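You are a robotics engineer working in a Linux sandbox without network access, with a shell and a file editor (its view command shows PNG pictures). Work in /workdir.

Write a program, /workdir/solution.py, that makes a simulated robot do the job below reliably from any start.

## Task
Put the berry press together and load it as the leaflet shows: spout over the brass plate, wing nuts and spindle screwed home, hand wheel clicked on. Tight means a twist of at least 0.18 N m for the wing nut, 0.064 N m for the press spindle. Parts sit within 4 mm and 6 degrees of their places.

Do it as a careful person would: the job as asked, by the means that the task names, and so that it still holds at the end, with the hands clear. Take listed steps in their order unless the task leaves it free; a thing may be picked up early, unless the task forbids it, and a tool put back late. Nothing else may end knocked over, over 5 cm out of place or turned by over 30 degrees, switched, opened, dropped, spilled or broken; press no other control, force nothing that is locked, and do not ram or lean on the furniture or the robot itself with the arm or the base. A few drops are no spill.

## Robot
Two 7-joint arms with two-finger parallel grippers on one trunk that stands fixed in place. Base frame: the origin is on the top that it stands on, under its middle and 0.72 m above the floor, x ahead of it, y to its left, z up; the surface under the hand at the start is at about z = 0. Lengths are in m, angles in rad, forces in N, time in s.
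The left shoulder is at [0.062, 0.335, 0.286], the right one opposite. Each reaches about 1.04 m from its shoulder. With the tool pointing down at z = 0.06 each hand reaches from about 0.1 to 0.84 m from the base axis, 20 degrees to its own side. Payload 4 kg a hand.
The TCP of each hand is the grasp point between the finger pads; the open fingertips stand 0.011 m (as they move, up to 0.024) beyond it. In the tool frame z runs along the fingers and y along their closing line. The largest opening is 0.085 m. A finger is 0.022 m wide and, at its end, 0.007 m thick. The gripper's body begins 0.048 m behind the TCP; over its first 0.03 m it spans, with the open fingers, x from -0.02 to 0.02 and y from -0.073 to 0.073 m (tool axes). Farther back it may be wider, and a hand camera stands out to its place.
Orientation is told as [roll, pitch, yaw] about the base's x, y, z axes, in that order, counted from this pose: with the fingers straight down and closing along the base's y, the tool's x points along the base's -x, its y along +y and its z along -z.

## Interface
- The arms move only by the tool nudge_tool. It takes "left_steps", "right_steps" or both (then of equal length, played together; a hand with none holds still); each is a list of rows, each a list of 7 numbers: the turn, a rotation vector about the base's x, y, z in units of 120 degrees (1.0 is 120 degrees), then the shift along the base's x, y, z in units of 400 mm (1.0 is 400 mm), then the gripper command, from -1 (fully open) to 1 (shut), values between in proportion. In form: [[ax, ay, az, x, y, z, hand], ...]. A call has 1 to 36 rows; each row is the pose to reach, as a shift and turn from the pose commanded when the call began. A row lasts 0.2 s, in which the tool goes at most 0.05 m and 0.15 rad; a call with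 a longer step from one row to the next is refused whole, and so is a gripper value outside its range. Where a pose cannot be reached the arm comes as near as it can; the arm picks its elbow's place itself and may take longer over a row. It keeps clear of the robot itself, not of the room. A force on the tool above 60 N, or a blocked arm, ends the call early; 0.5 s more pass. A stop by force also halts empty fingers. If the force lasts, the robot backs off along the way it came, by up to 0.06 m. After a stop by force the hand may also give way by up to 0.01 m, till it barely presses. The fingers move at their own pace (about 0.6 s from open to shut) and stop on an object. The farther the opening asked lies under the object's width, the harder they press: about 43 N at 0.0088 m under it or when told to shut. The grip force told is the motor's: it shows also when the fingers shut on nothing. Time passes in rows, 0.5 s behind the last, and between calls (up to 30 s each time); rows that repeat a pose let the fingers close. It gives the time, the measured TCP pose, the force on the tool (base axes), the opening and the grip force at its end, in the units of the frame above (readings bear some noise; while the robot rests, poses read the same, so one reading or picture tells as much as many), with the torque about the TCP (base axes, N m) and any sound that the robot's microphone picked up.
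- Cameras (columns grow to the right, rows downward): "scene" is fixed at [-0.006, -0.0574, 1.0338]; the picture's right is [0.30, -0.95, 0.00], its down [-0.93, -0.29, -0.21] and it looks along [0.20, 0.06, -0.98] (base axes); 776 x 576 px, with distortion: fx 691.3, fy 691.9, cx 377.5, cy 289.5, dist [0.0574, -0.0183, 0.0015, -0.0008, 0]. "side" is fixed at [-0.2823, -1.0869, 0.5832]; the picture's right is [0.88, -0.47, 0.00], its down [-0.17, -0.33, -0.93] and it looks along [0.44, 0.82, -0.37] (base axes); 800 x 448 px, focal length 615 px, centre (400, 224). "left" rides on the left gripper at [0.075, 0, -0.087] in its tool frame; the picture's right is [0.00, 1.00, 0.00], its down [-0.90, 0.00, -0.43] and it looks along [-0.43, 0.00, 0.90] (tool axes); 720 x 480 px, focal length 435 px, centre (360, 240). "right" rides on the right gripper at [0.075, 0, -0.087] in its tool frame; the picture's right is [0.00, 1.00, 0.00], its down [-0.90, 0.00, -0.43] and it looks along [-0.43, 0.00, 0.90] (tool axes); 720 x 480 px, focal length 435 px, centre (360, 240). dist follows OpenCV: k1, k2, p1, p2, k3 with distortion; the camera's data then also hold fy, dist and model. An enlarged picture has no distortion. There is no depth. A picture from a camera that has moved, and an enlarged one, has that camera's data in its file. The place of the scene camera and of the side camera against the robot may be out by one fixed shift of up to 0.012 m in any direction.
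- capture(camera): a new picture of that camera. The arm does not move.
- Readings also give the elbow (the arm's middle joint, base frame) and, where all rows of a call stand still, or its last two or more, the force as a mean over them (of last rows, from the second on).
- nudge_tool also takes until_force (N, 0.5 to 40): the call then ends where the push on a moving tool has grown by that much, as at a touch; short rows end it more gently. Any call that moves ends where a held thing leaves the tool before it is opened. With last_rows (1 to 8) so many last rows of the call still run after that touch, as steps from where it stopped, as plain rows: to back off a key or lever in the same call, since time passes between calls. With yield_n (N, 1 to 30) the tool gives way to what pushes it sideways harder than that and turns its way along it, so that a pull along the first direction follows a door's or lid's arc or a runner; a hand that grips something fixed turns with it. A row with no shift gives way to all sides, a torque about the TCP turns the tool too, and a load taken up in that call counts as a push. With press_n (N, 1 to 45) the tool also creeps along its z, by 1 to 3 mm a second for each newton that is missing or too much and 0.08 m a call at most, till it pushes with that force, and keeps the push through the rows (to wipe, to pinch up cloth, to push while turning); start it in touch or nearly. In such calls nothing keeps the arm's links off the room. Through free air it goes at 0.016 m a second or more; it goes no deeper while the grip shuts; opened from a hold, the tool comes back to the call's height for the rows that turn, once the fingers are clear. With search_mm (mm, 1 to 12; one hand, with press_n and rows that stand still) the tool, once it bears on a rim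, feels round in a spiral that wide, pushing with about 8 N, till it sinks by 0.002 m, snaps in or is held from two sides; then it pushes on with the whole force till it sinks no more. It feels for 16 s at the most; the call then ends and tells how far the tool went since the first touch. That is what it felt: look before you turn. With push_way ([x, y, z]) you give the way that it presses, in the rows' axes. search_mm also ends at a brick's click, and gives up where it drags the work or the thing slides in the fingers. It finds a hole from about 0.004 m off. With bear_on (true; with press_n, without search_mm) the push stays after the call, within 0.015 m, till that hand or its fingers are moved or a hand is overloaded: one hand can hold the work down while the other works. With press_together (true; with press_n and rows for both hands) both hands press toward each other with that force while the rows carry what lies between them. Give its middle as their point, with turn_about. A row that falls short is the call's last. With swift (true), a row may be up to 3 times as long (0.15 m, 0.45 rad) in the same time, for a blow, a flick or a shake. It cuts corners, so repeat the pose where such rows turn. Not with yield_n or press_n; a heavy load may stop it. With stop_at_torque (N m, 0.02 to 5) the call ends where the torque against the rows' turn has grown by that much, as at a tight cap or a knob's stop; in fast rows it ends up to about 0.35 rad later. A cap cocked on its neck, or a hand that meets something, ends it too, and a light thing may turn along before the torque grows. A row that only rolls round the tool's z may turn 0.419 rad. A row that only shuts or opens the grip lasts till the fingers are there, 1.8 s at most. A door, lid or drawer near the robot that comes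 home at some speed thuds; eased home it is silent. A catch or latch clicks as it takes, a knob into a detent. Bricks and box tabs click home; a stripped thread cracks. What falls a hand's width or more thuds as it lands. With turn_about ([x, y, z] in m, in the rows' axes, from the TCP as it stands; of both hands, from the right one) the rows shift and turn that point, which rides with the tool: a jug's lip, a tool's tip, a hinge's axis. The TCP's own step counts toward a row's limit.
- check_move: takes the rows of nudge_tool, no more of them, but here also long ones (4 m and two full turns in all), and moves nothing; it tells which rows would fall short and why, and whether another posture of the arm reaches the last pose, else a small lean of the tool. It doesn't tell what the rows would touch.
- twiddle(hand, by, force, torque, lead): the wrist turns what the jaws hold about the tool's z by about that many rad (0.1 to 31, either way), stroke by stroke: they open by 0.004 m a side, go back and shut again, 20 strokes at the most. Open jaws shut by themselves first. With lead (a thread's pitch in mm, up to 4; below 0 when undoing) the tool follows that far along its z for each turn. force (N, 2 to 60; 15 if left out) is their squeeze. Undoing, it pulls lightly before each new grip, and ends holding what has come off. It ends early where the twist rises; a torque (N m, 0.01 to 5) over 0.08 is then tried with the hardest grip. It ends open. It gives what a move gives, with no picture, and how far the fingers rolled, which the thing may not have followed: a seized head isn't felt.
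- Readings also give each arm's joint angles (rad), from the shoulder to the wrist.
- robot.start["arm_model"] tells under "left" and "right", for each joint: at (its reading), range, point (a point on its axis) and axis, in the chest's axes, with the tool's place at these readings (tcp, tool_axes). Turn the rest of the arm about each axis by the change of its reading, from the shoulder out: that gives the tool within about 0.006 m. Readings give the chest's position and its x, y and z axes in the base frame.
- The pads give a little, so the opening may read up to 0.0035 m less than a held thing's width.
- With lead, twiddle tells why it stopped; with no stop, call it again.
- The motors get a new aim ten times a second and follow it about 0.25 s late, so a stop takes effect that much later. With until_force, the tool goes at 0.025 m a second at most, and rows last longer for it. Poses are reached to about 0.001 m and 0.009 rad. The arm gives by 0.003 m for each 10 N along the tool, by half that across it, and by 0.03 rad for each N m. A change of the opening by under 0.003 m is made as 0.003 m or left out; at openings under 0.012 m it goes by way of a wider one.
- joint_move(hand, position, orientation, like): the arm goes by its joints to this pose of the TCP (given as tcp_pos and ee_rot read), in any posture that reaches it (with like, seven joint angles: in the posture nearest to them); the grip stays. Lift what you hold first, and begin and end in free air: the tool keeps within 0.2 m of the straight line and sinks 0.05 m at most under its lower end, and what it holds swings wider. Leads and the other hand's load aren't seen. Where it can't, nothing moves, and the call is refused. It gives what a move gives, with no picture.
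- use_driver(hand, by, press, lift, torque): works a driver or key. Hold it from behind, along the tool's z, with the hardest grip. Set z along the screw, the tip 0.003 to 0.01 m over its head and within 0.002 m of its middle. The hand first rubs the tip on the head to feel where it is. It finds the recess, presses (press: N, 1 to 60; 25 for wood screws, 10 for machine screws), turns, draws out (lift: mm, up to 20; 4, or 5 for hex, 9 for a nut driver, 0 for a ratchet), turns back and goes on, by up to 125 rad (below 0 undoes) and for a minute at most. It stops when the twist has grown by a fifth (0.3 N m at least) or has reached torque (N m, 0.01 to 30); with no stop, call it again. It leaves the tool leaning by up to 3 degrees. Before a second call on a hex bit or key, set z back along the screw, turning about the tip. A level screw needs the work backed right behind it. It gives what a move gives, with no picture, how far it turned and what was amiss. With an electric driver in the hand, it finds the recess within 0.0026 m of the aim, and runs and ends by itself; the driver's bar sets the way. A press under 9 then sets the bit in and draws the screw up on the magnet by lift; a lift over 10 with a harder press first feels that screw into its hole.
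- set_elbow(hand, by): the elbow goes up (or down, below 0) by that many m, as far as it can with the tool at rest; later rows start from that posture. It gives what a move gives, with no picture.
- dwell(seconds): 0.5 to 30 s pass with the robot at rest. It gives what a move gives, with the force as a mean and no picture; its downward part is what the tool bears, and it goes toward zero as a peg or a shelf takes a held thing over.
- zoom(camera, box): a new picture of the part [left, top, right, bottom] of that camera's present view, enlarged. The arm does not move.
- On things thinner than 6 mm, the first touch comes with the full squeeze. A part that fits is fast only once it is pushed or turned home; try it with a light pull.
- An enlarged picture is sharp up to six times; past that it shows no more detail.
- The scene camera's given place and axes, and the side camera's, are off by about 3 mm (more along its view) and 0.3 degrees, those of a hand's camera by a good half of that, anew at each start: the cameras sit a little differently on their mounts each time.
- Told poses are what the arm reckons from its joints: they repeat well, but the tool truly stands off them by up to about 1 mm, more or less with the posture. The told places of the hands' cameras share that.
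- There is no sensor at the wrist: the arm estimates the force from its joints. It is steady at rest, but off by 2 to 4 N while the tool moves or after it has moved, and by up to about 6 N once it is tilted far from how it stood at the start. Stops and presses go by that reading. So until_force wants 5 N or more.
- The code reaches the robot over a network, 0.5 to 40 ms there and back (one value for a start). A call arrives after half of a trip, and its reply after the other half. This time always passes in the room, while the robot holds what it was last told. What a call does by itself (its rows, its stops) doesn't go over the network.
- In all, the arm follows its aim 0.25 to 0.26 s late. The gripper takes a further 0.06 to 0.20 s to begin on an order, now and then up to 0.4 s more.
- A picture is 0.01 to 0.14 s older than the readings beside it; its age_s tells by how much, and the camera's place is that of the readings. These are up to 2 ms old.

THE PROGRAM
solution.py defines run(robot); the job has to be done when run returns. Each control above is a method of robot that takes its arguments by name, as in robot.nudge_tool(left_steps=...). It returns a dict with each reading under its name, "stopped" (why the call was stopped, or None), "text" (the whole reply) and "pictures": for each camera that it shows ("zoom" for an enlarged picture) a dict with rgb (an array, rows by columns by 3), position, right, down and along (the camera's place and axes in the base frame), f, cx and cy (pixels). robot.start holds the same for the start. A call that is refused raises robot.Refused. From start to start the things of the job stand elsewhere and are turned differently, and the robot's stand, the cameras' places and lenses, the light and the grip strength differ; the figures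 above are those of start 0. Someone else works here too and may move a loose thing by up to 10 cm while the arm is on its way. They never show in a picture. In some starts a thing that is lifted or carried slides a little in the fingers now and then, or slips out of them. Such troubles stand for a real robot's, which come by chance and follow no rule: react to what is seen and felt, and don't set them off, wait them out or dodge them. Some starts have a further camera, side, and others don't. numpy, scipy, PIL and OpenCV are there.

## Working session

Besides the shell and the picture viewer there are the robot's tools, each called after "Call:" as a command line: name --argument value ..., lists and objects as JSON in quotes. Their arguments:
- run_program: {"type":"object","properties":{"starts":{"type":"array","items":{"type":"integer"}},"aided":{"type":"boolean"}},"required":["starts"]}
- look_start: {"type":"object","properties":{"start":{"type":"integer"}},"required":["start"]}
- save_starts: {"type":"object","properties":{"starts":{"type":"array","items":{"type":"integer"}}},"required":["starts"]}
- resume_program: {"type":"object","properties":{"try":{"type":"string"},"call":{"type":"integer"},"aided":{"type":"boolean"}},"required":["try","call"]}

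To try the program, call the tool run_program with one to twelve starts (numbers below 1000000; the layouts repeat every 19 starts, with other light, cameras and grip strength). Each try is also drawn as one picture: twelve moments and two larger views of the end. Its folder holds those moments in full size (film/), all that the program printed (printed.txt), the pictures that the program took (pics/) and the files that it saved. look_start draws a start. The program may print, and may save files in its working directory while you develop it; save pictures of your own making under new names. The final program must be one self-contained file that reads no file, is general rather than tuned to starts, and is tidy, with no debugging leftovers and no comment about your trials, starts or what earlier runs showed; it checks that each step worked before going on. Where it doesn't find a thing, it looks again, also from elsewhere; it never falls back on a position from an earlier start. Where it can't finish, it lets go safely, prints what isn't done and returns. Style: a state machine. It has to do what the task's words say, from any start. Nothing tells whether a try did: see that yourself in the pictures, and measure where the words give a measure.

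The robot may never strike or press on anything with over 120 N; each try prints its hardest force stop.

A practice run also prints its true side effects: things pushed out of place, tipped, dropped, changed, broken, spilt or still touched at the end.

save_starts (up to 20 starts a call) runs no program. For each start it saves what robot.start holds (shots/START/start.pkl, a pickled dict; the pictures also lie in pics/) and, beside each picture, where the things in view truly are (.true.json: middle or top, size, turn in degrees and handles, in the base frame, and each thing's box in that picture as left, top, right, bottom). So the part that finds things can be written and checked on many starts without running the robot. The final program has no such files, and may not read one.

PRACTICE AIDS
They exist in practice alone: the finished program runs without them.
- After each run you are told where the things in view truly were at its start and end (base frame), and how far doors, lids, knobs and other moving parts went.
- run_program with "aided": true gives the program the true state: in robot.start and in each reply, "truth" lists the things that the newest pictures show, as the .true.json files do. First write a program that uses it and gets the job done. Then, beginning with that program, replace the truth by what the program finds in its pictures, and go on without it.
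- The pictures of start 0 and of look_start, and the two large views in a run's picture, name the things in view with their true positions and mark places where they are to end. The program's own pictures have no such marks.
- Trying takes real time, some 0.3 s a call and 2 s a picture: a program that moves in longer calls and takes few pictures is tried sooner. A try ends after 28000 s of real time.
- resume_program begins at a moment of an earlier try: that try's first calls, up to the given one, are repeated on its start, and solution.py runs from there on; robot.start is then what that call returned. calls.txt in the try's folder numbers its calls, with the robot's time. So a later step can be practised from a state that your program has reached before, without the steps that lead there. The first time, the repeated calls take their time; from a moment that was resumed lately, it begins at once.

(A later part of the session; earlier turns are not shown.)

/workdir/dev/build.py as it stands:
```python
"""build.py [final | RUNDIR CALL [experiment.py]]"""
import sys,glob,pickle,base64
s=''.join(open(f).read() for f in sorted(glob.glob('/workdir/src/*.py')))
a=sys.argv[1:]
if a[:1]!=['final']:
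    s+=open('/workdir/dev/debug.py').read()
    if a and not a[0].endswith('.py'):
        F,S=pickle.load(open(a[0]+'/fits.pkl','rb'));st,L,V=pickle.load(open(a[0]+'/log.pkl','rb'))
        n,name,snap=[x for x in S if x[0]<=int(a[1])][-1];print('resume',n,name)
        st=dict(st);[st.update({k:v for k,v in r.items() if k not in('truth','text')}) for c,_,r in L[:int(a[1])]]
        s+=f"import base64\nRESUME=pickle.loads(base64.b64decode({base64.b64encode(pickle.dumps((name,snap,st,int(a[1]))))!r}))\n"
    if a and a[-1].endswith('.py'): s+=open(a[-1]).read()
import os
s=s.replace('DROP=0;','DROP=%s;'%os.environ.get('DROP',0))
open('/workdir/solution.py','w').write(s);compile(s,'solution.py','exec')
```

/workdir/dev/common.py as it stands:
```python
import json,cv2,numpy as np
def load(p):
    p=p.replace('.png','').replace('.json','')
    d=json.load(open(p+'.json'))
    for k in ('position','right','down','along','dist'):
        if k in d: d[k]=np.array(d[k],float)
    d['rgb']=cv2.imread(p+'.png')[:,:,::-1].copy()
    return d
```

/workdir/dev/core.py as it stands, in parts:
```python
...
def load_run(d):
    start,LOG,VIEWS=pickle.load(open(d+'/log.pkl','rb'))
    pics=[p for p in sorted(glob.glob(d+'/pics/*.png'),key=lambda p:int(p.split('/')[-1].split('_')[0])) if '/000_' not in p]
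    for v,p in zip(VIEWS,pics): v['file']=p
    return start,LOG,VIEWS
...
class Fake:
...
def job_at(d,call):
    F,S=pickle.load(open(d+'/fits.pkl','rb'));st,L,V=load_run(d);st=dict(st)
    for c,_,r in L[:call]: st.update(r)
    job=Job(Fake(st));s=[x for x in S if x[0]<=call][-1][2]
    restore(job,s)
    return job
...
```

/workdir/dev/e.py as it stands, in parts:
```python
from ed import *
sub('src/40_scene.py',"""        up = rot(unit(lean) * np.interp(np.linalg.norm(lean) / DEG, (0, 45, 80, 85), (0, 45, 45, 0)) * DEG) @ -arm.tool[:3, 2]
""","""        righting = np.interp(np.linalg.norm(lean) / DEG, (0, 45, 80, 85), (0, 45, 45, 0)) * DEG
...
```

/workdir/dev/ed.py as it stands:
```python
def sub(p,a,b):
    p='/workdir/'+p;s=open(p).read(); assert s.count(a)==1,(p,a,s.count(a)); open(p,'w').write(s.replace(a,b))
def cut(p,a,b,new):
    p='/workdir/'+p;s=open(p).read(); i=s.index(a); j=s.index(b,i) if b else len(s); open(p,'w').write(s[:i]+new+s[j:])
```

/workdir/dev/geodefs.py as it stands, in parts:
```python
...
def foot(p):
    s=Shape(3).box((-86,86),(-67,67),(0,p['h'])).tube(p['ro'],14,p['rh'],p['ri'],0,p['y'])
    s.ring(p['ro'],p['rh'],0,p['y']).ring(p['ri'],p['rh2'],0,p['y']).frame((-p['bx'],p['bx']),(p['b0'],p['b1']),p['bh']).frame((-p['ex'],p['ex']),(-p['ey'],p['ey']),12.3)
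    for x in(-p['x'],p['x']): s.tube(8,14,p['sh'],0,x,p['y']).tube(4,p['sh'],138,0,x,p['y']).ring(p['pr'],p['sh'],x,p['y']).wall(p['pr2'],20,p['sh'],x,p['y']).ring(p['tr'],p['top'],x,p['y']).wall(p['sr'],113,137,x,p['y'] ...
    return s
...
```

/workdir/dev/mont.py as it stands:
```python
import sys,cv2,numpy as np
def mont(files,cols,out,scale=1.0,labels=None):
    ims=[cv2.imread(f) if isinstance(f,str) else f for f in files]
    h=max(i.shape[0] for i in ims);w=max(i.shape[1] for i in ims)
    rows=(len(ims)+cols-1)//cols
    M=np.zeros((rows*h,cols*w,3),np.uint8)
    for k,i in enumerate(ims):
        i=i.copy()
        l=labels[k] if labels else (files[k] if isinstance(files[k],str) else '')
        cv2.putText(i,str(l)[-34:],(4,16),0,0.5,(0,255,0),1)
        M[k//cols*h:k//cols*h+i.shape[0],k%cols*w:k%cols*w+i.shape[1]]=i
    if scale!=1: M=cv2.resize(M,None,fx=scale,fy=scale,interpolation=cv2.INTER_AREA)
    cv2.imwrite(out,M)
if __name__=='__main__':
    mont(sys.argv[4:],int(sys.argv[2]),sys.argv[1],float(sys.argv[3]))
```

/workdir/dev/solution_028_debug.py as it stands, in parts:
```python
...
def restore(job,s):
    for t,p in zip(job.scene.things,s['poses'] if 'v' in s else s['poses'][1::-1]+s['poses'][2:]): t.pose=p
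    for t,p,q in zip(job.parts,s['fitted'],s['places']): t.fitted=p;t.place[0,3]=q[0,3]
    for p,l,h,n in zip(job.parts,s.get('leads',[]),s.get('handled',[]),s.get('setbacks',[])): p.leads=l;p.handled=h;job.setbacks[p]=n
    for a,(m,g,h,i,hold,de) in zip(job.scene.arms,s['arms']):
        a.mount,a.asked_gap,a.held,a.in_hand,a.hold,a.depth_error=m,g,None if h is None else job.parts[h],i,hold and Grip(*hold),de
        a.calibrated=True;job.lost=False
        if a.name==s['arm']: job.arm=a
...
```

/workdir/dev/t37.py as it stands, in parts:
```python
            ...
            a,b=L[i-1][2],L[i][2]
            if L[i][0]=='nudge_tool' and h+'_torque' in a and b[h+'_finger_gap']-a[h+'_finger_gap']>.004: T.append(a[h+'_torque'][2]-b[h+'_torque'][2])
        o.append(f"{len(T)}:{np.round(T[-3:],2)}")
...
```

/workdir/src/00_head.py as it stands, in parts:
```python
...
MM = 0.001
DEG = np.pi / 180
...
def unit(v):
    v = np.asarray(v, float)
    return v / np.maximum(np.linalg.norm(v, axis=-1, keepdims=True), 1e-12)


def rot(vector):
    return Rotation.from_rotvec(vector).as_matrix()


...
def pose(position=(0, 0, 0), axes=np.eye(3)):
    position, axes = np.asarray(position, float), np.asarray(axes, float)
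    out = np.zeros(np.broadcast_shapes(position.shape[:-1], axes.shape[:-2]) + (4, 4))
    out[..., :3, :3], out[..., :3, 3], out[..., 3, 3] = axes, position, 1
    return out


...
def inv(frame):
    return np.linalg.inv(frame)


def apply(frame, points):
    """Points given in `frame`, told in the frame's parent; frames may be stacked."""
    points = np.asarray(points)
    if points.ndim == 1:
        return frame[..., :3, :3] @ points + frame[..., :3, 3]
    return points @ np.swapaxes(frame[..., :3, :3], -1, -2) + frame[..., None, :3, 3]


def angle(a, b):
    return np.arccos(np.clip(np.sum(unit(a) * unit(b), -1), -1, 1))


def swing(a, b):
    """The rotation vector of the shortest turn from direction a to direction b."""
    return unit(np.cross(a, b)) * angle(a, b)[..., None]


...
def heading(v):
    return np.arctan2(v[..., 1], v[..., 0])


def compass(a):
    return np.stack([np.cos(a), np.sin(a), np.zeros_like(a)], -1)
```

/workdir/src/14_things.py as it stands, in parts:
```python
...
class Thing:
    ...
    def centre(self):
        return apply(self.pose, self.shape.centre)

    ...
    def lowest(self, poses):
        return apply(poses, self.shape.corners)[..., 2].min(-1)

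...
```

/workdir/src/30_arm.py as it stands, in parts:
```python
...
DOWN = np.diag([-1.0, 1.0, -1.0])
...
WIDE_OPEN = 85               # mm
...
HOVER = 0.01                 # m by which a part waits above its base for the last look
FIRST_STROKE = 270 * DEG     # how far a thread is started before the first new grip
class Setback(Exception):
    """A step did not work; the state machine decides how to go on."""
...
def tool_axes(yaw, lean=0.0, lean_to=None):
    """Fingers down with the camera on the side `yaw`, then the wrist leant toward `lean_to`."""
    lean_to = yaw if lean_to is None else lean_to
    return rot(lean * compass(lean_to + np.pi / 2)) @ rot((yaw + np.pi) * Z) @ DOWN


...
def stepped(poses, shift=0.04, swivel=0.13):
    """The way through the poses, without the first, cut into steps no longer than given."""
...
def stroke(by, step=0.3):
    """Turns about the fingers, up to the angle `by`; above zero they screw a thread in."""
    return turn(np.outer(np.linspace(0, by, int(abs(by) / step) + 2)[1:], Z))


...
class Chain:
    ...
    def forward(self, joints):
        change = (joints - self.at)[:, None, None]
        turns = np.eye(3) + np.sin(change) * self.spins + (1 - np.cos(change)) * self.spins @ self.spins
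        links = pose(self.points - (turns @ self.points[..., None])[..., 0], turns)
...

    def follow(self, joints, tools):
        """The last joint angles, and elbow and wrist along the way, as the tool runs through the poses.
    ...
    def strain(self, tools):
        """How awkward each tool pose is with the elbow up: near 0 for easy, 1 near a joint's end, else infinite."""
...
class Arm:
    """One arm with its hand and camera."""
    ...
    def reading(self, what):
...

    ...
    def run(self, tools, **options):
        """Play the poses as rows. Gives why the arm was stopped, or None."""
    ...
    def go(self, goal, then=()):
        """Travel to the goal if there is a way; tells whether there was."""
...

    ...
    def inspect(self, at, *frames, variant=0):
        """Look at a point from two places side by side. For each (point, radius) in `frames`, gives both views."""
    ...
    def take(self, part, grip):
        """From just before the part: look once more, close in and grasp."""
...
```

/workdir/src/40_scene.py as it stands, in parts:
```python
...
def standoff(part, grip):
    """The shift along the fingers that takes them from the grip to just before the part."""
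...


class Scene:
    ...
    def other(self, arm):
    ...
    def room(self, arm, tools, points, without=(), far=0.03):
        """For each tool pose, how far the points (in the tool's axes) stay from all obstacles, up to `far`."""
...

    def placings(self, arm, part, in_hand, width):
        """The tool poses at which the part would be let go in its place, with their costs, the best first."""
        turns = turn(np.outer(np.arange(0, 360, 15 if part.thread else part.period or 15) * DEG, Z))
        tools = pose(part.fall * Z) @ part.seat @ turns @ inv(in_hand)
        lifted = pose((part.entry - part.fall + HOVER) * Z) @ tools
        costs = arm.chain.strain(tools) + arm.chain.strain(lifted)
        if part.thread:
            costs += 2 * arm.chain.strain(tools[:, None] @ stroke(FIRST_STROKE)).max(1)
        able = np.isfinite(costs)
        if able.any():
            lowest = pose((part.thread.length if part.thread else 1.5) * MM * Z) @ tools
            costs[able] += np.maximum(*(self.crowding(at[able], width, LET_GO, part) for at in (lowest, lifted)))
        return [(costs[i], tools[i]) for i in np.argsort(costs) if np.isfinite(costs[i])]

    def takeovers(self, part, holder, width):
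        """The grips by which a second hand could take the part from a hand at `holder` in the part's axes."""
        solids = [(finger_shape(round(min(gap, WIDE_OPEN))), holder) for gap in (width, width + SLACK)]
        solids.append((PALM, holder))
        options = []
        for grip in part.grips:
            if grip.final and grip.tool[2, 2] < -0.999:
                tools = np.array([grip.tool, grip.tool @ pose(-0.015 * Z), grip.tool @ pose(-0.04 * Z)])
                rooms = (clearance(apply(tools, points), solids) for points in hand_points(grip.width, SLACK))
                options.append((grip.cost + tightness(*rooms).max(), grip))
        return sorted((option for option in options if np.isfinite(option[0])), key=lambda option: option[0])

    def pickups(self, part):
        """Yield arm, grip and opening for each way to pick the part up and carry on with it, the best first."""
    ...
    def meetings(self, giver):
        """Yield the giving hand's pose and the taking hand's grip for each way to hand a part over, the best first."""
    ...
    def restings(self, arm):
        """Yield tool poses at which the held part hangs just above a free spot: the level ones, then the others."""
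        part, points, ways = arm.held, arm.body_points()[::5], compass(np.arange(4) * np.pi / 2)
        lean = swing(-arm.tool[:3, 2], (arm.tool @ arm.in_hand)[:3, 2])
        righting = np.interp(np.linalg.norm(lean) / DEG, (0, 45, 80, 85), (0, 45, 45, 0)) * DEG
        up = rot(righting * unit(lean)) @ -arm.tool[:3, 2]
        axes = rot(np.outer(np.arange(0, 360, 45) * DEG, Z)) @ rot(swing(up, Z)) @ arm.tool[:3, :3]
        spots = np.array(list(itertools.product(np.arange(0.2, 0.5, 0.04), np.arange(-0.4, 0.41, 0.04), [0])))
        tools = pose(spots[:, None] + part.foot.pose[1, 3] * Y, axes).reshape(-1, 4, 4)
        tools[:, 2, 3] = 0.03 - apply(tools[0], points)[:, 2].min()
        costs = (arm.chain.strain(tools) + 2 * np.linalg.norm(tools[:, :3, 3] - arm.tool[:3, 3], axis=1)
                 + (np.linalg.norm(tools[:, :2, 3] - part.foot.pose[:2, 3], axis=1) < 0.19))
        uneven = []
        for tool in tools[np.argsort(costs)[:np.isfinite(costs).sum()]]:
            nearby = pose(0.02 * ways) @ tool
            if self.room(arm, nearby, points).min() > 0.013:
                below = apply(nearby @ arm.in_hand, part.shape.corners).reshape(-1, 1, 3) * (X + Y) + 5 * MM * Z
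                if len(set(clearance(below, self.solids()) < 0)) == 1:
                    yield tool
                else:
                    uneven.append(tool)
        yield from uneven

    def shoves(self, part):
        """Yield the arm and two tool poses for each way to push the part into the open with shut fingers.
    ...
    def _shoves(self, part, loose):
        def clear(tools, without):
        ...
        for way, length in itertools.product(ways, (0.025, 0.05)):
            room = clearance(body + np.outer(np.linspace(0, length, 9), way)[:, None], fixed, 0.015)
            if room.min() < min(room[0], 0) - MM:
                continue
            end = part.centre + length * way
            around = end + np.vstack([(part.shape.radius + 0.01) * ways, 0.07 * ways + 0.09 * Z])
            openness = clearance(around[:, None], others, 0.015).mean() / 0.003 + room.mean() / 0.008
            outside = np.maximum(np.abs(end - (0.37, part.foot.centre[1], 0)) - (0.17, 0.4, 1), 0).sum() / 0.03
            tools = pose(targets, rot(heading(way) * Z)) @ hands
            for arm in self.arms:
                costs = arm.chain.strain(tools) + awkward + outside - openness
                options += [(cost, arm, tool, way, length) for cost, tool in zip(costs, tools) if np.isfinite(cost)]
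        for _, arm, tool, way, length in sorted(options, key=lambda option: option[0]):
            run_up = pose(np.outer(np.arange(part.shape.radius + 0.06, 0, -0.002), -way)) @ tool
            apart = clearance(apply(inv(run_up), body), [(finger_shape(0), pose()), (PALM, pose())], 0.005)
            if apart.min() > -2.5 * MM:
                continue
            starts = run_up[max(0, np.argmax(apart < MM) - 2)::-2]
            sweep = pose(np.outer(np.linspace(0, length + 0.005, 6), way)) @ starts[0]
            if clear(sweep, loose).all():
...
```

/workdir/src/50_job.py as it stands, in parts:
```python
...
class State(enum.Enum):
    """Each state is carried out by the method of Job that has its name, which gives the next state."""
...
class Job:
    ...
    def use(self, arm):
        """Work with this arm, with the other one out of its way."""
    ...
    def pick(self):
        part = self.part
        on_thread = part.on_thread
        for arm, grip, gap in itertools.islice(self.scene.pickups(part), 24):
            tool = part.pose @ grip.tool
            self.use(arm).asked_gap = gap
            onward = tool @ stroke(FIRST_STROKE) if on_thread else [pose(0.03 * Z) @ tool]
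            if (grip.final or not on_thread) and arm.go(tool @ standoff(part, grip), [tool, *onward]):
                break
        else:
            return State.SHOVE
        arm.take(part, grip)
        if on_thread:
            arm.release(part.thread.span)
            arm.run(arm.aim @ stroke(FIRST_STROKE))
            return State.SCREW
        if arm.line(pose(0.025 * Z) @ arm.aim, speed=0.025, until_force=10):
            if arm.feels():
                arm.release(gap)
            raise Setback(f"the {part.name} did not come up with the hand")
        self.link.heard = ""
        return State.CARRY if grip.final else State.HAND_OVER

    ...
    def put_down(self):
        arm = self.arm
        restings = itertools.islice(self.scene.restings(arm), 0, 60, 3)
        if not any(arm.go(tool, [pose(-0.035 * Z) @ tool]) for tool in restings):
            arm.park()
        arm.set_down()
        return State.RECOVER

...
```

```bash
cd /workdir/dev && grep -n "^\[" ../runs/030_start76/log.txt | sed -n '50,75p'; cat t36.py; cat t33.py; sed -n '/^class Thing/,/^class WingNut/p' ../src/14_things.py
```

```text
153:[247 t300 cpu56] LOWER THRUST BLOCK right
155:[248 t303 cpu56] LET_GO THRUST BLOCK right
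157:[250 t305 cpu56] VERIFY THRUST BLOCK right
160:[257 t309 cpu57] NEXT_PART PRESS YOKE right
161:[257 t309 cpu57] AIM PRESS YOKE right
163:[262 t313 cpu57] LOCATE PRESS YOKE right
165:[267 t318 cpu58] PICK PRESS YOKE right
173:[274 t326 cpu59] CARRY PRESS YOKE right
177:[279 t333 cpu59] LOWER PRESS YOKE right
179:[280 t337 cpu59] LET_GO PRESS YOKE right
181:[282 t338 cpu59] VERIFY PRESS YOKE right
184:[289 t342 cpu60] NEXT_PART WING NUT right
185:[289 t342 cpu60] AIM WING NUT right
187:[294 t347 cpu62] LOCATE WING NUT right
189:[299 t352 cpu63] PICK WING NUT right
197:[306 t362 cpu65] CARRY WING NUT right
201:[312 t371 cpu65] LOWER WING NUT right
203:[313 t374 cpu65] START_THREAD WING NUT right
207:[316 t383 cpu65] SCREW WING NUT right
268:[391 t500 cpu66] VERIFY WING NUT right
271:[398 t503 cpu66] NEXT_PART WING NUT right
272:[398 t503 cpu66] AIM WING NUT right
275:[408 t526 cpu69] LOCATE WING NUT right
277:[413 t530 cpu70] PICK WING NUT right
285:[420 t539 cpu72] CARRY WING NUT right
289:[426 t549 cpu72] LOWER WING NUT right
from core import *
import core,os
core.STR=float(os.environ.get('STR',0))
def tele(a,way):
    q=a.chain.follow(a.reading('joint angles'),way)[0];T=way[-1];R=a.link.readings
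    R[a.name+'_joint angles']=q;R[a.name+'_tcp_pos']=T[:3,3];R[a.name+'_ee_rot']=Rotation.from_matrix(T[:3,:3]@DOWN).as_euler('xyz');a.aim=T
Arm.travel=tele
for d in sys.argv[1:]:
    for n,name,s in pickle.load(open(d+'/fits.pkl','rb'))[1]:
        if name!='hand_over': continue
        job=job_at(d,n);restore(job,s);self=job;part, giver, taker = self.part, self.arm, self.scene.other(self.arm)
        for k,(tool, grip) in enumerate(itertools.islice(self.scene.meetings(giver), 0, 150, 5)):
            if not giver.go(tool, [tool @ pose(-0.06 * Z)]): continue
            part.pose = giver.tool @ giver.in_hand
            first, second, before, goal = part.pose @ grip.tool @ np.array([pose((0, -0.05, -0.08)), pose((0, 0.05, -0.08)), standoff(part, grip), pose()])
            if taker.go(first, [second, before, goal]): break
        else: continue
        q0=taker.reading('joint angles');tele(taker,stepped([first,second,before,goal]))
        print(d[-7:],n,part.name[:8],k,(part.centre/MM).round(),'g',giver.reading('joint angles')[4:].round(1),'t',q0[4:].round(2),taker.reading('joint angles')[4:].round(2),'lean',round(angle(goal[:3,2],-Z)/DEG))
        giver.held=None;taker.held,taker.hold,taker.in_hand=part,grip,inv(grip.tool);tele(giver,stepped([giver.aim,giver.aim@pose(-.06*Z)]));ok=giver.go(giver.rest)
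        lift = pose((part.entry - part.fall + HOVER) * Z);onward = [pose(), *stroke(FIRST_STROKE)] if part.thread else [pose()]
        if not any(taker.go(lift @ tool, tool @ onward) for _, tool in self.scene.placings(taker, part, taker.in_hand, grip.width)[:8]) or not ok: print('   NO CARRY',ok)
from core import *
job=job_at('../runs/025_start56',399);a=job.arm;t0=time.time()
print([(t.name,(t.pose[:3,3]/MM).round()) for t in job.boards])
for t in itertools.islice(job.scene.restings(a),0,18,3): print(fmt(t@a.in_hand),a.route(t,[pose(-.035*Z)@t]) is not None,round(time.time()-t0,1))
class Thing:
    """Something on the table, how it looks, and where it was last seen.

    It looks the same after a turn by `period` degrees about its axis (0: after any turn).
    It stands within `askew` degrees of facing the robot.
    `grain` is the size in mm of the detail that would only mislead the search for its edges.
    """

    def __init__(self, name, shape, tint, period=0, tilts=(0,), askew=180, grain=0.3, by_hue=False,
                 least_share=0.42):
        self.name, self.shape, self.tint, self.period, self.tilts = name, shape, np.array(tint), period, tilts
        self.askew, self.grain, self.by_hue, self.least_share = askew, grain, by_hue, least_share
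        self.free = UPRIGHT
        self.pose = None
        self.handled = False      # whether the fingers have been at it
        self.leads = []           # other poses in which it may have been seen, the likeliest first
        self.missed_at = []       # where it was looked for in vain

    @property
    def centre(self):
        return apply(self.pose, self.shape.centre)

    @property
    def striking(self):
        """Whether it is unlikely to be taken for something else."""
        return tuple(self.tint) == RED or self.shape.radius > 0.2

    def lowest(self, poses):
        return apply(poses, self.shape.corners)[..., 2].min(-1)

    def guesses(self, about, spread, count, tumbled=False):
        """Poses in which it might lie with its middle near the point."""
        random = np.random.default_rng(1)
        fallen = (25, 50, 75, 90, 90, 105) + (160, 180) * self.handled
        tilts = random.choice(self.tilts + fallen * tumbled, count)
        yaws = np.linspace(-self.askew, self.askew, count, endpoint=False) * DEG
        axes = rot(compass(random.uniform(0, 2 * np.pi, count)) * tilts[:, None] * DEG) @ rot(np.outer(yaws, Z))
        return pose(about + random.normal(0, spread, (count, 3)) - axes @ self.shape.centre, axes)


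class Part(Thing):
    """A part that goes into the press, centred on `base`, with its underside `height` mm above the table.

    It first meets its base `entry` mm above that. The fingers let go of it `fall` mm above that.
    """

    def __init__(self, name, shape, tint, base, height, entry, grips, across=0, squeeze=9, fall=0, thread=None,
                 snaps=False, reversible=False, **looks):
        super().__init__(name, shape, tint, **looks)
        self.base, self.place, self.entry = base, pose((across * MM, 0, height * MM)), entry * MM
        self._grips, self.squeeze, self.thread, self.reversible = grips, squeeze, thread, reversible
        self.fall, self.snaps, self.free = fall * MM, snaps, ANY_WAY
        self.foot = getattr(base, "foot", base)
        self.fitted = False
        self.shoved = 0           # how often it has been pushed about

    @property
    def grips(self):
        return self._grips

    @property
    def seat(self):
        """Its pose once it is in its place: on its base, and a little nearer to the middle of the press."""
        seat, base = self.foot.pose @ self.place, self.base
        if base is not self.foot:
            top = base.shape.corners[:, 2].max() * Z
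            astray = apply(base.pose, top) - apply(self.foot.pose @ base.place, top)
            seat[:3, 3] += astray - np.clip(0.3 * astray, -0.4 * MM, 0.4 * MM)
        return seat

    def misfit(self):
        """How far it lies beside and above its place, and by what angle it is off."""
        off = inv(self.seat) @ self.pose
        shift = apply(off, self.shape.centre) - self.shape.centre
        folds = 360 // self.period if self.period and not self.thread else 0
        askew = wrap(folds * heading(off[:3, 0])) / max(folds, 1)
        return np.hypot(*shift[:2]), shift[2], 0 if self.shape.rounded else np.hypot(angle(off[:3, 2], Z), askew)

    @property
    def seated(self):
        beside, above, askew = self.misfit()
        return np.hypot(beside, above) < (8 if self.fall else 3.2) * MM and askew < 5 * DEG

    @property
    def on_thread(self):
        beside, above, askew = self.misfit()
        return (bool(self.thread) and abs(above) < (self.thread.length + 2) * MM
                and beside < 2.5 * MM and askew < 7 * DEG)

    def could_rest(self, at, solids):
        """Whether, in this pose, it lies on the table or on the solids without being sunk in them."""
        points = apply(at, self.shape.skin)
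        room = np.minimum(clearance(points[:, None], solids), points[:, 2])
        return np.mean(room < -2 * MM) < 0.15 and room.min() < 12 * MM

    def seen_at(self, at):
        upside_down = self.reversible and at[2, 2] < 0
        self.pose = at @ pose(2 * self.shape.centre, FLIP) if upside_down else at


class WingNut(Part):
```

```bash
cd /workdir/dev && cat > plan.py <<'E'
"""planning-only replay of pick / hand-over / carry / put-down with teleporting arms"""
from core import *
def setq(a,q,T):
    R=a.link.readings;R[a.name+'_joint angles']=q;R[a.name+'_tcp_pos']=T[:3,3];R[a.name+'_ee_rot']=Rotation.from_matrix(T[:3,:3]@DOWN).as_euler('xyz');a.aim=T
    R[a.name+'_finger_gap']=(a.hold.width if a.held else a.asked_gap)*MM
def tele(a,way):
    r=a.chain.follow(a.reading('joint angles'),way)
    if r is None: raise Setback('tele')
    setq(a,r[0],way[-1])
Arm.travel=tele
def park(a):
    q=np.array([-0.35,0.1,0,1.55,0,1.5,0]);T=a.chain.forward(q)[0];setq(a,a.chain.follow(q,stepped([T,a.rest]))[0],a.rest)
Arm.park=park
Arm.look=lambda s,*a,**k:None
def attempt(job,verbose=False):
    """one round; gives a word"""
    part,sc=job.part,job.scene
    for a in sc.arms: a.held=None;a.asked_gap=WIDE_OPEN;park(a)
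    picker=next(sc.pickups(part),(sc.arms[int(part.centre[1]<0)],))[0]
    for arm in (picker,sc.other(picker)):
        with contextlib.suppress(Setback):
            job.use(arm).inspect(part.centre,(part.centre,1.2*part.shape.radius+.009),variant=job.setbacks[part]);break
    else: return 'nolook'
    for k,(arm,grip,gap) in enumerate(itertools.islice(sc.pickups(part),24)):
        tool=part.pose@grip.tool;job.use(arm).asked_gap=gap
        ok=arm.go(tool@standoff(part,grip),[tool,pose(.03*Z)@tool])
        if verbose: print('  pick',k,arm.name,grip.width,grip.final,'lean',round(angle(tool[:3,2],-Z)/DEG),ok)
        if ok: break
    else: return 'shove'
    tele(arm,stepped([arm.aim,tool]));arm.held,arm.hold,arm.in_hand=part,grip,inv(grip.tool);arm.asked_gap=max(0,grip.width-9);tele(arm,stepped([tool,pose(.025*Z)@tool]));part.handled=True
    word=arm.name[0].upper()
    if not grip.final:
        giver,taker=arm,sc.other(arm)
        if verbose: print('  takeovers',len(sc.takeovers(part,grip.tool,grip.width)))
        for k,(tool,grip) in enumerate(itertools.islice(sc.meetings(giver),0,150,5)):
            if not giver.go(tool,[tool@pose(-.06*Z)]): continue
            part.pose=giver.tool@giver.in_hand
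            first,second,before,goal=part.pose@grip.tool@np.array([pose((0,-.05,-.08)),pose((0,.05,-.08)),standoff(part,grip),pose()])
            if taker.go(first,[second,before,goal]): break
        else: return word+'-nohand'+put(job)
        tele(taker,stepped([first,second,before,goal]));giver.held=None;taker.held,taker.hold,taker.in_hand=part,grip,inv(grip.tool);taker.asked_gap=max(0,grip.width-9);arm=job.use(taker);word+='h';tele(taker,[goal])
    lift=pose((part.entry-part.fall+HOVER)*Z);onward=[pose(),*stroke(FIRST_STROKE)] if part.thread else [pose()]
    if any(arm.go(lift@tool,tool@onward) for _,tool in sc.placings(arm,part,arm.in_hand,arm.hold.width)[:8]): return word+'-ok'
    return word+'-nocarry'+put(job)
def put(job):
    arm=job.arm;part=arm.held
    if not any(arm.go(tool,[pose(-.035*Z)@tool]) for tool in itertools.islice(job.scene.restings(arm),0,60,3)): return '-noput'
    T=arm.tool@arm.in_hand;arm.held=None
    if T[2,2]>.8: T=pose(T[:3,3],rot(swing(T[:3,2],Z))@T[:3,:3])
    part.pose=drop(job,part,T);return f"@{(part.centre[:2]/MM).round().astype(int)}"
def drop(job,part,T):
    T=pose((.03-part.lowest(T))*Z)@T
    for _ in range(60):
        r=job.scene.room(None,T[None],part.shape.surface,[part])[0]
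        if r<1e-4: break
        T=pose(-r*Z)@T
    return T
def story(job,n=4,verbose=False):
    out=[];job.setbacks.clear()
    for i in range(n):
        try: w=attempt(job,verbose)
        except Setback as e: w='EXC '+str(e)
        out.append(w);job.setbacks[job.part]+=1
        if '@' not in w: break
    return out
E
cat > t38.py <<'E'
from plan import *
for yaw in range(0,180,30):
    job=job_at('../runs/030_start76',398);p=job.part
    p.pose=pose((.241,-.358,.01),rot(yaw*DEG*Z));t=time.time()
    print(yaw,story(job,3,yaw==0),round(time.time()-t))
E
python t38.py
```

```text
  pick 0 left 35.8 False lean 15 True
  takeovers 0
  pick 0 left 35.8 False lean 15 True
  takeovers 0
  pick 0 left 35.8 False lean 15 True
  takeovers 0
0 ['L-nohand@[ 240 -358]', 'L-nohand@[ 240 -358]', 'L-nohand@[ 240 -358]'] 15
30 ['L-nohand@[ 242 -317]', 'L-ok'] 9
60 ['R-nohand@[ 317 -392]', 'R-ok'] 6
90 ['R-nohand@[ 316 -354]', 'R-ok'] 6
120 ['R-nohand@[ 316 -393]', 'R-ok'] 9
150 ['L-nohand@[ 241 -358]', 'L-nohand@[ 241 -358]', 'L-nohand@[ 241 -358]'] 13
```

```bash
cd /workdir/dev && cp -r ../src src_029 && python - <<'E'
from ed import *
sub('src/40_scene.py','''        """Yield tool poses at which the held part hangs just above a free spot: the level ones, then the others."""
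''','''        """Yield tool poses at which the held part hangs just above a free spot: the level ones, then the others.

        A good spot is easy to reach from straight above, and is not one from which the part was taken before.
        """
''')
sub('src/40_scene.py','''        tools = pose(spots[:, None] + part.foot.pose[1, 3] * Y, axes).reshape(-1, 4, 4)
        tools[:, 2, 3] = 0.03 - apply(tools[0], points)[:, 2].min()
        costs = (arm.chain.strain(tools) + 2 * np.linalg.norm(tools[:, :3, 3] - arm.tool[:3, 3], axis=1)
                 + (np.linalg.norm(tools[:, :2, 3] - part.foot.pose[:2, 3], axis=1) < 0.19))
''','''        tools = pose(spots[:, None] + part.foot.pose[1, 3] * Y, axes).reshape(-1, 4, 4)
        tools[:, 2, 3] = 0.03 - apply(tools[0], points)[:, 2].min()
        spots = apply(tools @ arm.in_hand, part.shape.centre)
        costs = (arm.chain.strain(tools) + 2 * np.linalg.norm(spots - arm.tool[:3, 3], axis=1)
                 + 3 * np.minimum(*(either.chain.strain(pose(spots, tool_axes(0))) for either in self.arms))
                 + (np.linalg.norm(spots[:, :2] - part.foot.pose[:2, 3], axis=1) < 0.19)
                 + sum(np.linalg.norm((spots - before)[:, :2], axis=1) < 0.06 for before in part.taken_at))
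''')
E
grep -n "handled" ../src/*.py; grep -n "def apply" -A8 ../src/00_head.py; python - <<'E'
from core import *
job=job_at('../runs/030_start76',398)
for yaw in (0,np.pi):
  print(yaw)
  for x in np.arange(.5,.15,-.04):
    print(f"{x:.2f}",' '.join(f"{min(float(a.chain.strain(pose((x,y,.03),tool_axes(yaw)))) for a in job.scene.arms):4.2f}" for y in np.arange(0,.57,.04)))
E
```

```text
../src/14_things.py:90:        self.handled = False      # whether the fingers have been at it
../src/14_things.py:109:        fallen = (25, 50, 75, 90, 90, 105) + (160, 180) * self.handled
../src/30_arm.py:400:        part.handled = True
../src/50_job.py:117:        if astray and thing.handled:
../src/50_job.py:258:                part.handled, part.shoved = True, part.shoved + 1
64:def apply(frame, points):
65-    """Points given in `frame`, told in the frame's parent; frames may be stacked."""
66-    points = np.asarray(points)
67-    if points.ndim == 1:
68-        return frame[..., :3, :3] @ points + frame[..., :3, 3]
69-    return points @ np.swapaxes(frame[..., :3, :3], -1, -2) + frame[..., None, :3, 3]
70-
71-
72-def angle(a, b):
0
0.50 0.07 0.06 0.05 0.04 0.03 0.03 0.02 0.02 0.01 0.01 0.02 0.02 0.03 0.04 0.04
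0.46 0.06 0.05 0.05 0.04 0.03 0.03 0.03 0.02 0.02 0.02 0.02 0.03 0.03 0.03 0.04
0.42 0.06 0.05 0.04 0.04 0.04 0.05 0.05 0.06 0.05 0.06 0.06 0.05 0.05 0.04 0.04
0.38 0.06 0.05 0.05 0.06 0.08 0.10 0.12 0.14 0.15 0.15 0.14 0.12 0.09 0.07 0.06
0.34 0.06 0.06 0.07 0.08 0.10 0.12 0.17 0.28 0.43 0.43 0.37 0.29 0.20 0.14 0.09
0.30 0.07 0.07 0.07 0.08 0.09 0.11 0.15 0.23 0.43  inf 1.00 0.72 0.46 0.28 0.17
0.26 0.08 0.08 0.08 0.08 0.09 0.11 0.14 0.19 0.34 0.91  inf  inf  inf 0.57 0.30
0.22 0.11 0.09 0.08 0.09 0.09 0.11 0.13 0.18 0.29 0.66  inf  inf  inf  inf 0.54
0.18 0.13 0.10 0.10 0.10 0.11 0.11 0.13 0.17 0.26 0.54  inf  inf  inf  inf 0.89
3.141592653589793
0.50 0.40 0.36 0.33 0.30 0.30 0.45 0.99  inf  inf  inf  inf  inf 0.94 0.76 0.62
0.46 0.36 0.33 0.30 0.27 0.25 0.31 0.52  inf  inf  inf  inf 1.13 0.87 0.69 0.56
0.42 0.33 0.29 0.27 0.25 0.23 0.24 0.35 0.69  inf  inf  inf 1.04 0.79 0.62 0.50
0.38 0.29 0.26 0.24 0.22 0.21 0.20 0.27 0.44  inf  inf  inf 0.95 0.70 0.55 0.44
0.34 0.26 0.23 0.22 0.20 0.19 0.18 0.23 0.33 0.68  inf  inf 0.84 0.61 0.47 0.38
0.30 0.23 0.21 0.19 0.18 0.17 0.17 0.20 0.27 0.48  inf 1.16 0.86 0.59 0.40 0.32
0.26 0.20 0.18 0.17 0.17 0.16 0.15 0.18 0.23 0.38 0.94  inf  inf  inf 0.67 0.39
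0.22 0.17 0.16 0.16 0.15 0.15 0.14 0.16 0.21 0.32 0.69  inf  inf  inf  inf 0.61
0.18 0.17 0.15 0.14 0.14 0.14 0.14 0.15 0.19 0.28 0.56  inf  inf  inf  inf 0.95
```

```bash
cd /workdir/dev && python - <<'E'
from ed import *
sub('src/14_things.py','''        self.shoved = 0           # how often it has been pushed about
''','''        self.shoved = 0           # how often it has been pushed about
        self.taken_at = []        # where it has been picked up
''')
sub('src/50_job.py','''        arm.take(part, grip)
        if on_thread:
''','''        arm.take(part, grip)
        part.taken_at.append(part.centre)
        if on_thread:
''')
sub('dev/plan.py','part.handled=True','part.handled=True;part.taken_at.append(part.centre)')
E
python t38.py
cat > t39.py <<'E'
"""random planning sweep: t39.py SEED N [names]"""
from plan import *
rng=np.random.default_rng(int(sys.argv[1]));runs=sorted(glob.glob('../runs/028_*'));only=sys.argv[3:]
SN={d:pickle.load(open(d+'/fits.pkl','rb'))[1] for d in runs};ST={d:dict(load_run(d)[0]) for d in runs}
def make(seed):
    rng=np.random.default_rng(seed)
    while 1:
        d=runs[rng.integers(len(runs))];S=[s for s in SN[d] if s[1]=='pick'];n,_,s=S[rng.integers(len(S))]
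        job=Job(Fake(dict(ST[d])));restore(job,pickle.loads(pickle.dumps(s)));p=job.part
        if only and p.name.split()[-1] not in only or p.handled or p.centre[2]>.06: continue
        T=p.pose.copy()
        if T[2,2]>.85: T[:3,:3]=rot(swing(T[:3,2],Z))@T[:3,:3]
        c=p.centre+rng.uniform(.04,.1)*compass(rng.uniform(0,6.3))
        if rng.random()<.6: c=np.array([rng.uniform(.13,.3),np.sign(c[1])*rng.uniform(.25,.52),0])
        R=rot(rng.uniform(0,6.3)*Z)@T[:3,:3];T=pose(c-R@p.shape.centre,R);T=pose((.012-p.lowest(T))*Z)@T
        if job.scene.room(None,T[None],p.shape.surface,[p,*job.boards])[0]<.008: continue
        p.pose=drop(job,p,T);return job,d,n
if __name__=='__main__':
  for seed in range(int(sys.argv[1]),int(sys.argv[1])+int(sys.argv[2])):
    job,d,n=make(seed);p=job.part;t=time.time();head=f"{seed} {d[-2:]}:{n} {p.name} {(p.centre/MM).round()} tilt {angle(p.pose[:3,2],Z)/DEG:.0f}"
    print(head,story(job,4,int(sys.argv[2])==1),round(time.time()-t),flush=True)
E
export OMP_NUM_THREADS=1 OPENBLAS_NUM_THREADS=1; (timeout 500 python t39.py 0 400 > o1.txt 2>&1 & timeout 500 python t39.py 1000 400 > o2.txt 2>&1; wait); cat o1.txt o2.txt | wc -l; cat o1.txt o2.txt | grep -v "\['[LR]h\?-ok'\]"
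```

```text
  pick 0 left 35.8 False lean 15 True
  takeovers 0
  pick 0 right 35.8 True lean 0 True
0 ['L-nohand@[ 443 -277]', 'R-ok'] 8
30 ['L-nohand@[ 442 -277]', 'R-ok'] 8
60 ['R-nohand@[ 437 -272]', 'R-ok'] 6
90 ['R-nohand@[ 437 -277]', 'R-ok'] 6
120 ['R-nohand@[ 437 -276]', 'R-ok'] 9
150 ['L-nohand@[ 441 -278]', 'R-ok'] 7
320
7 68:311 wing nut [ 181. -486.   10.] tilt 0 ['R-nohand@[ 264 -220]', 'L-ok'] 7
23 57:471 wing nut [ 241. -480.   10.] tilt 0 ['R-nohand@[ 436 -274]', 'R-ok'] 7
52 68:311 wing nut [ 224. -511.   10.] tilt 0 ['R-nohand@[199 -97]', 'L-ok'] 8
59 66:321 press yoke [ 162. -293.    9.] tilt 0 ['shove'] 2
63 62:306 wing nut [ 164. -297.    8.] tilt 90 ['shove'] 1
86 68:311 wing nut [ 193. -464.   10.] tilt 0 ['R-nohand@[ 426 -243]', 'R-ok'] 5
92 62:306 wing nut [ 136. -482.    8.] tilt 90 ['shove'] 1
93 64:283 thrust block [  71. -192.   11.] tilt 0 ['nolook'] 1
95 62:306 wing nut [ 200. -379.   16.] tilt 90 ['shove'] 1
108 68:311 wing nut [ 143. -379.   10.] tilt 0 ['R-nohand@[ 198 -140]', 'L-ok'] 5
115 64:352 wing nut [219. -26.  17.] tilt 123 ['Rh-nocarry-noput'] 18
123 57:471 wing nut [ 160. -469.   10.] tilt 0 ['R-nohand@[ 436 -279]', 'R-ok'] 5
128 65:473 wing nut [ 144. -408.   10.] tilt 0 ['R-nohand@[ 438 -355]', 'R-ok'] 5
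135 62:306 wing nut [ 560. -379.    8.] tilt 90 ['shove'] 1
141 61:451 wing nut [ 222. -412.    9.] tilt 0 ['R-nohand@[ 437 -223]', 'R-ok'] 6
144 60:453 wing nut [ 180. -270.   10.] tilt 0 ['L-nohand@[ 277 -251]', 'L-ok'] 9
145 63:305 wing nut [ 280. -434.   10.] tilt 0 ['R-nohand@[ 437 -175]', 'R-ok'] 8
148 58:307 wing nut [ 259. -375.   10.] tilt 0 ['R-nohand@[ 436 -346]', 'R-ok'] 7
160 57:303 wing nut [ 266. -363.   19.] tilt 0 ['R-nohand@[ 436 -273]', 'R-ok'] 8
1015 58:417 wing nut [ 152. -504.   10.] tilt 0 ['R-nohand@[ 476 -347]', 'R-ok'] 6
1019 58:417 wing nut [ 217. -432.   10.] tilt 0 ['R-nohand@[ 476 -347]', 'R-ok'] 5
1022 59:362 wing nut [ 258. -356.   10.] tilt 0 ['R-nohand@[ 438 -307]', 'R-ok'] 7
1028 63:465 wing nut [ 272. -378.   10.] tilt 0 ['R-nohand@[ 396 -212]', 'R-ok'] 10
1036 64:481 wing nut [ 219. -433.   10.] tilt 0 ['R-nohand@[ 273 -195]', 'L-ok'] 8
1061 68:311 wing nut [ 161. -396.   10.] tilt 0 ['R-nohand@[ 238 -140]', 'L-ok'] 7
1097 57:267 press yoke [ 134. -406.    9.] tilt 0 ['shove'] 1
1105 68:311 wing nut [ 260. -364.   19.] tilt 0 ['R-nohand@[ 441 -249]', 'R-ok'] 8
1114 61:451 wing nut [ 199. -366.    9.] tilt 0 ['R-nohand@[ 392 -261]', 'R-ok'] 5
1127 58:527 press spindle [ 224. -315.   19.] tilt 71 ['Rh-nocarry@[ 400 -147]', 'R-ok'] 10
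1142 68:436 wing nut [ 160. -500.   10.] tilt 0 ['R-nohand@[199 -97]', 'L-ok'] 8
```

```bash
cd /workdir/dev && export OMP_NUM_THREADS=1 OPENBLAS_NUM_THREADS=1; cat > t40.py <<'E'
import sys;seeds=list(map(int,sys.argv[1:]));sys.argv=['',0,1]
from t39 import *
for seed in seeds:
    job,d,n=make(seed);p=job.part;t=time.time();out=[]
    for r in range(5):
        w=story(job,4);out+=w
        if w[-1]!='shove': break
        for k,(arm,first,last) in enumerate(itertools.islice(job.scene.shoves(p),p.shoved**2,p.shoved**2+30)):
            job.use(arm).asked_gap=0
            if arm.go(pose(.05*Z)@first,[first,last]): break
        else: out.append('noshove');break
        p.shoved+=1;v=(last-first)[:3,3];p.pose=drop(job,p,pose(unit(v)*(np.linalg.norm(v)-.008))@p.pose);out.append(f"{arm.name}{k}->{(p.centre/MM).round()}")
    print(seed,p.name,out,round(time.time()-t),[a.reading('joint angles').round(2) for a in job.scene.arms if not a.parked])
E
(python t40.py 59 63 92 115 & python t40.py 95 135 1097 1127; wait)
```

```text
95 wing nut ['shove', 'left0->[ 176. -419.    8.]', 'Lh-ok'] 4 [array([-0.03,  0.42, -0.84,  1.95,  0.38,  0.94,  2.  ])]
135 wing nut ['shove', 'right0->[ 547. -425.    8.]', 'Rh-ok'] 4 [array([ 1.09,  0.67,  0.2 ,  1.33, -0.13,  1.16, -2.3 ])]
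1097 press yoke ['shove', 'left0->[ 123. -425.    9.]', 'shove', 'left0->[ 112. -445.    9.]', 'R-ok'] 5 [array([ 0.77,  0.76, -0.55,  1.45,  0.5 ,  1.61,  0.12])]
1127 press spindle ['Rh-nocarry@[ 400 -147]', 'R-ok'] 10 [array([ 0.46,  0.62, -1.14,  1.75,  0.61,  1.18,  1.9 ])]
59 press yoke ['shove', 'left0->[ 195. -327.    9.]', 'shove', 'left0->[ 195. -374.    9.]', 'shove', 'right0->[ 195. -396.    9.]', 'shove', 'right0->[ 189. -374.    9.]', 'L-ok'] 18 [array([ 1.04,  0.28, -0.42,  2.14,  0.81,  0.69, -1.66])]
63 wing nut ['shove', 'left0->[ 188. -337.    8.]', 'shove', 'left0->[ 188. -290.    8.]', 'shove', 'left0->[ 175. -245.    8.]', 'Lh-ok'] 11 [array([ 0.08,  0.38, -0.67,  1.95,  0.29,  0.91,  2.1 ])]
92 wing nut ['shove', 'right0->[ 177. -458.    8.]', 'Rh-ok'] 2 [array([ 1.25,  0.69,  0.49,  1.34, -0.33,  1.19, -2.15])]
115 wing nut ['Rh-nocarry-noput'] 17 [array([-0.06,  1.16, -0.89,  1.89, -1.89,  0.16,  1.62])]
```

```bash
cd /workdir/dev && export OMP_NUM_THREADS=1 OPENBLAS_NUM_THREADS=1; python - <<'E'
from ed import *
sub('src/40_scene.py','''    def placings(self, arm''','''    def remoteness(self, spots):
        """How hard each spot is to reach from straight above, for the arm that has it easier: from 0 to 1."""
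        return np.minimum(np.minimum(*(arm.chain.strain(pose(spots, DOWN)) for arm in self.arms)), 1)

    def placings(self, arm''')
sub('src/40_scene.py','''        costs = (arm.chain.strain(tools) + 2 * np.linalg.norm(spots - arm.tool[:3, 3], axis=1)
                 + 3 * np.minimum(*(either.chain.strain(pose(spots, tool_axes(0))) for either in self.arms))
''','''        costs = (arm.chain.strain(tools) + 3 * self.remoteness(spots)
                 + 2 * np.linalg.norm(spots - arm.tool[:3, 3], axis=1)
''')
sub('src/40_scene.py','pose(spots, DOWN)','pose(spots, tool_axes(0))')
sub('src/40_scene.py','''            tools = pose(targets, rot(heading(way) * Z)) @ hands
            for arm in self.arms:
                costs = arm.chain.strain(tools) + awkward + outside - openness
''','''            tools = pose(targets, rot(heading(way) * Z)) @ hands
            for arm in self.arms:
                costs = arm.chain.strain(tools) + awkward + outside + 2 * self.remoteness(end) - openness
''')
sub('src/50_job.py','''        restings = itertools.islice(self.scene.restings(arm), 0, 60, 3)
        if not any(arm.go(tool, [pose(-0.035 * Z) @ tool]) for tool in restings):
            arm.park()
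''','''        for _ in range(2):
            restings = itertools.islice(self.scene.restings(arm), 0, 60, 3)
            if any(arm.go(tool, [pose(-0.035 * Z) @ tool]) for tool in restings):
                break
            arm.park()
''')
sub('dev/plan.py',"""    if not any(arm.go(tool,[pose(-.035*Z)@tool]) for tool in itertools.islice(job.scene.restings(arm),0,60,3)): return '-noput'
""","""    for _ in range(2):
        if any(arm.go(tool,[pose(-.035*Z)@tool]) for tool in itertools.islice(job.scene.restings(arm),0,60,3)): break
        arm.park()
    else: return '-noput'
""")
E
(python t40.py 59 63 92 115 & python t40.py 95 135 1097 1127; wait); python t38.py
(timeout 420 python t39.py 2000 400 > o1.txt 2>&1 & timeout 420 python t39.py 3000 400 nut spindle yoke pan > o2.txt 2>&1; wait); cat o1.txt o2.txt | wc -l; cat o1.txt o2.txt | grep -v "\['[LR]h\?-ok'\]" | grep -v "nohand@[^']*', '[LR]-ok'\]"
```

```text
95 wing nut ['shove', 'left0->[ 176. -338.    8.]', 'Lh-ok'] 3 [array([ 0.14,  0.36, -0.58,  1.95,  0.25,  0.9 ,  2.14])]
135 wing nut ['shove', 'right0->[ 547. -425.    8.]', 'Rh-ok'] 4 [array([ 1.09,  0.67,  0.2 ,  1.33, -0.13,  1.16, -2.3 ])]
1097 press yoke ['shove', 'left0->[ 123. -425.    9.]', 'shove', 'left0->[ 112. -445.    9.]', 'R-ok'] 5 [array([ 0.77,  0.76, -0.55,  1.45,  0.5 ,  1.61,  0.12])]
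1127 press spindle ['Rh-nocarry@[ 400 -147]', 'R-ok'] 10 [array([ 0.46,  0.62, -1.14,  1.75,  0.61,  1.18,  1.9 ])]
59 press yoke ['shove', 'left0->[ 181. -282.    9.]', 'L-ok'] 9 [array([ 0.57,  0.45, -0.85,  1.93,  0.58,  0.9 , -1.32])]
63 wing nut ['shove', 'left0->[ 164. -250.    8.]', 'Lh-ok'] 8 [array([ 0.08,  0.38, -0.67,  1.95,  0.29,  0.91,  2.1 ])]
92 wing nut ['shove', 'right0->[ 177. -458.    8.]', 'Rh-ok'] 2 [array([ 1.25,  0.69,  0.49,  1.34, -0.33,  1.19, -2.15])]
115 wing nut ['Rh-nocarry@[440 486]', 'L-ok'] 18 [array([ 0.57,  0.25,  0.19,  2.03, -0.06,  0.86, -2.33])]
  pick 0 left 35.8 False lean 15 True
  takeovers 0
  pick 0 right 35.8 True lean 0 True
0 ['L-nohand@[ 443 -277]', 'R-ok'] 7
30 ['L-nohand@[ 442 -277]', 'R-ok'] 7
60 ['R-nohand@[ 437 -272]', 'R-ok'] 6
90 ['R-nohand@[ 437 -277]', 'R-ok'] 6
120 ['R-nohand@[ 437 -276]', 'R-ok'] 8
150 ['L-nohand@[ 441 -278]', 'R-ok'] 7
237
2094 66:51 juice pan [224. 510.  12.] tilt 0 ['L-nocarry@[414 295]', 'L-ok'] 4
2100 58:273 press yoke [ 147. -379.    9.] tilt 0 ['shove'] 1
3003 64:352 wing nut [ 299. -283.    7.] tilt 123 ['shove'] 1
3006 62:474 wing nut [ 186. -403.    8.] tilt 90 ['shove'] 1
3025 67:444 wing nut [ 175. -480.    7.] tilt 123 ['shove'] 0
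3031 64:352 wing nut [ 249. -418.    7.] tilt 123 ['shove'] 1
3047 67:444 wing nut [ 198. -309.    7.] tilt 123 ['shove'] 1
```

```bash
cd /workdir && tail -4 runs/029_start76/calls.txt && cat > dev/x76.py <<'E'
def EXPERIMENT(job):
    job.part.pose=None
    job.run(State.SURVEY)
E
python dev/build.py runs/030_start76 398 dev/x76.py
```

```text
762 1103.3 s nudge_tool
763 1104.2 s nudge_tool
764 1104.3 s check_move
765 1110.2 s nudge_tool
resume 398 aim
```

Call:
resume_program --try "029_start76" --call 765

```text
start 76: the program ran to its end; ended at 1561 s after 313 calls; force stops 0; side effects: none; picture: runs/031_start76/film.png
truly, at the start (base frame, m): press foot middle [0.298, -0.034, 0.07], turned -92.0 degrees; juice pan middle [0.364, 0.184, 0.022], turned 174.0 degrees; strainer plate middle [0.209, 0.131, 0.015], turned -17.0 degrees; slatted cage middle [0.215, 0.292, 0.04], turned 26.0 degrees; berry pouch middle [0.214, -0.212, 0.025], turned 1.0 degrees; press plate middle [0.168, -0.3, 0.012], turned -87.0 degrees; thrust block middle [0.244, -0.31, 0.021], turned 135.0 degrees; press yoke middle [0.392, -0.249, 0.019], turned 172.0 degrees; wing nut middle [0.313, -0.422, 0.02], turned 4.0 degrees; wing nut middle [0.392, -0.19, 0.01], turned -52.0 degrees; press spindle middle [0.476, -0.336, 0.017], turned -22.0 degrees; hand wheel middle [0.486, 0.251, 0.019], turned 1.0 degrees; berry press leaflet middle [0.623, -0.021, 0.133], turned -90.0 degrees; right berry press parts board middle [0.344, -0.315, 0.019], turned -103.0 degrees; left berry press parts board middle [0.355, 0.239, 0.005], turned -88.0 degrees
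truly, at the end (base frame, m): press foot middle [0.298, -0.033, 0.07], turned -91.0 degrees; juice pan middle [0.292, -0.033, 0.026], turned -90.0 degrees; strainer plate middle [0.304, -0.034, 0.025], turned -27.0 degrees; slatted cage middle [0.304, -0.034, 0.052], turned 46.0 degrees; berry pouch middle [0.304, -0.033, 0.05], turned -57.0 degrees; press plate middle [0.305, -0.034, 0.08], turned -164.0 degrees; thrust block middle [0.306, -0.035, 0.089], turned -175.0 degrees; press yoke middle [0.304, -0.034, 0.121], turned -92.0 degrees; wing nut middle [0.303, -0.103, 0.133], turned 144.0 degrees; wing nut middle [0.306, 0.035, 0.133], turned 70.0 degrees; press spindle middle [0.304, -0.034, 0.137], turned 26.0 degrees; hand wheel middle [0.304, -0.034, 0.169], turned -80.0 degrees; right berry press parts board middle [0.344, -0.316, 0.019], turned -103.0 degrees; left berry press parts board middle [0.355, 0.239, 0.005], turned -88.0 degrees
457 hand_over Setback: the wing nut cannot be passed on and has to be put down.
The press is together and loaded.
fitted 11/11 real 700 cpu 36
```

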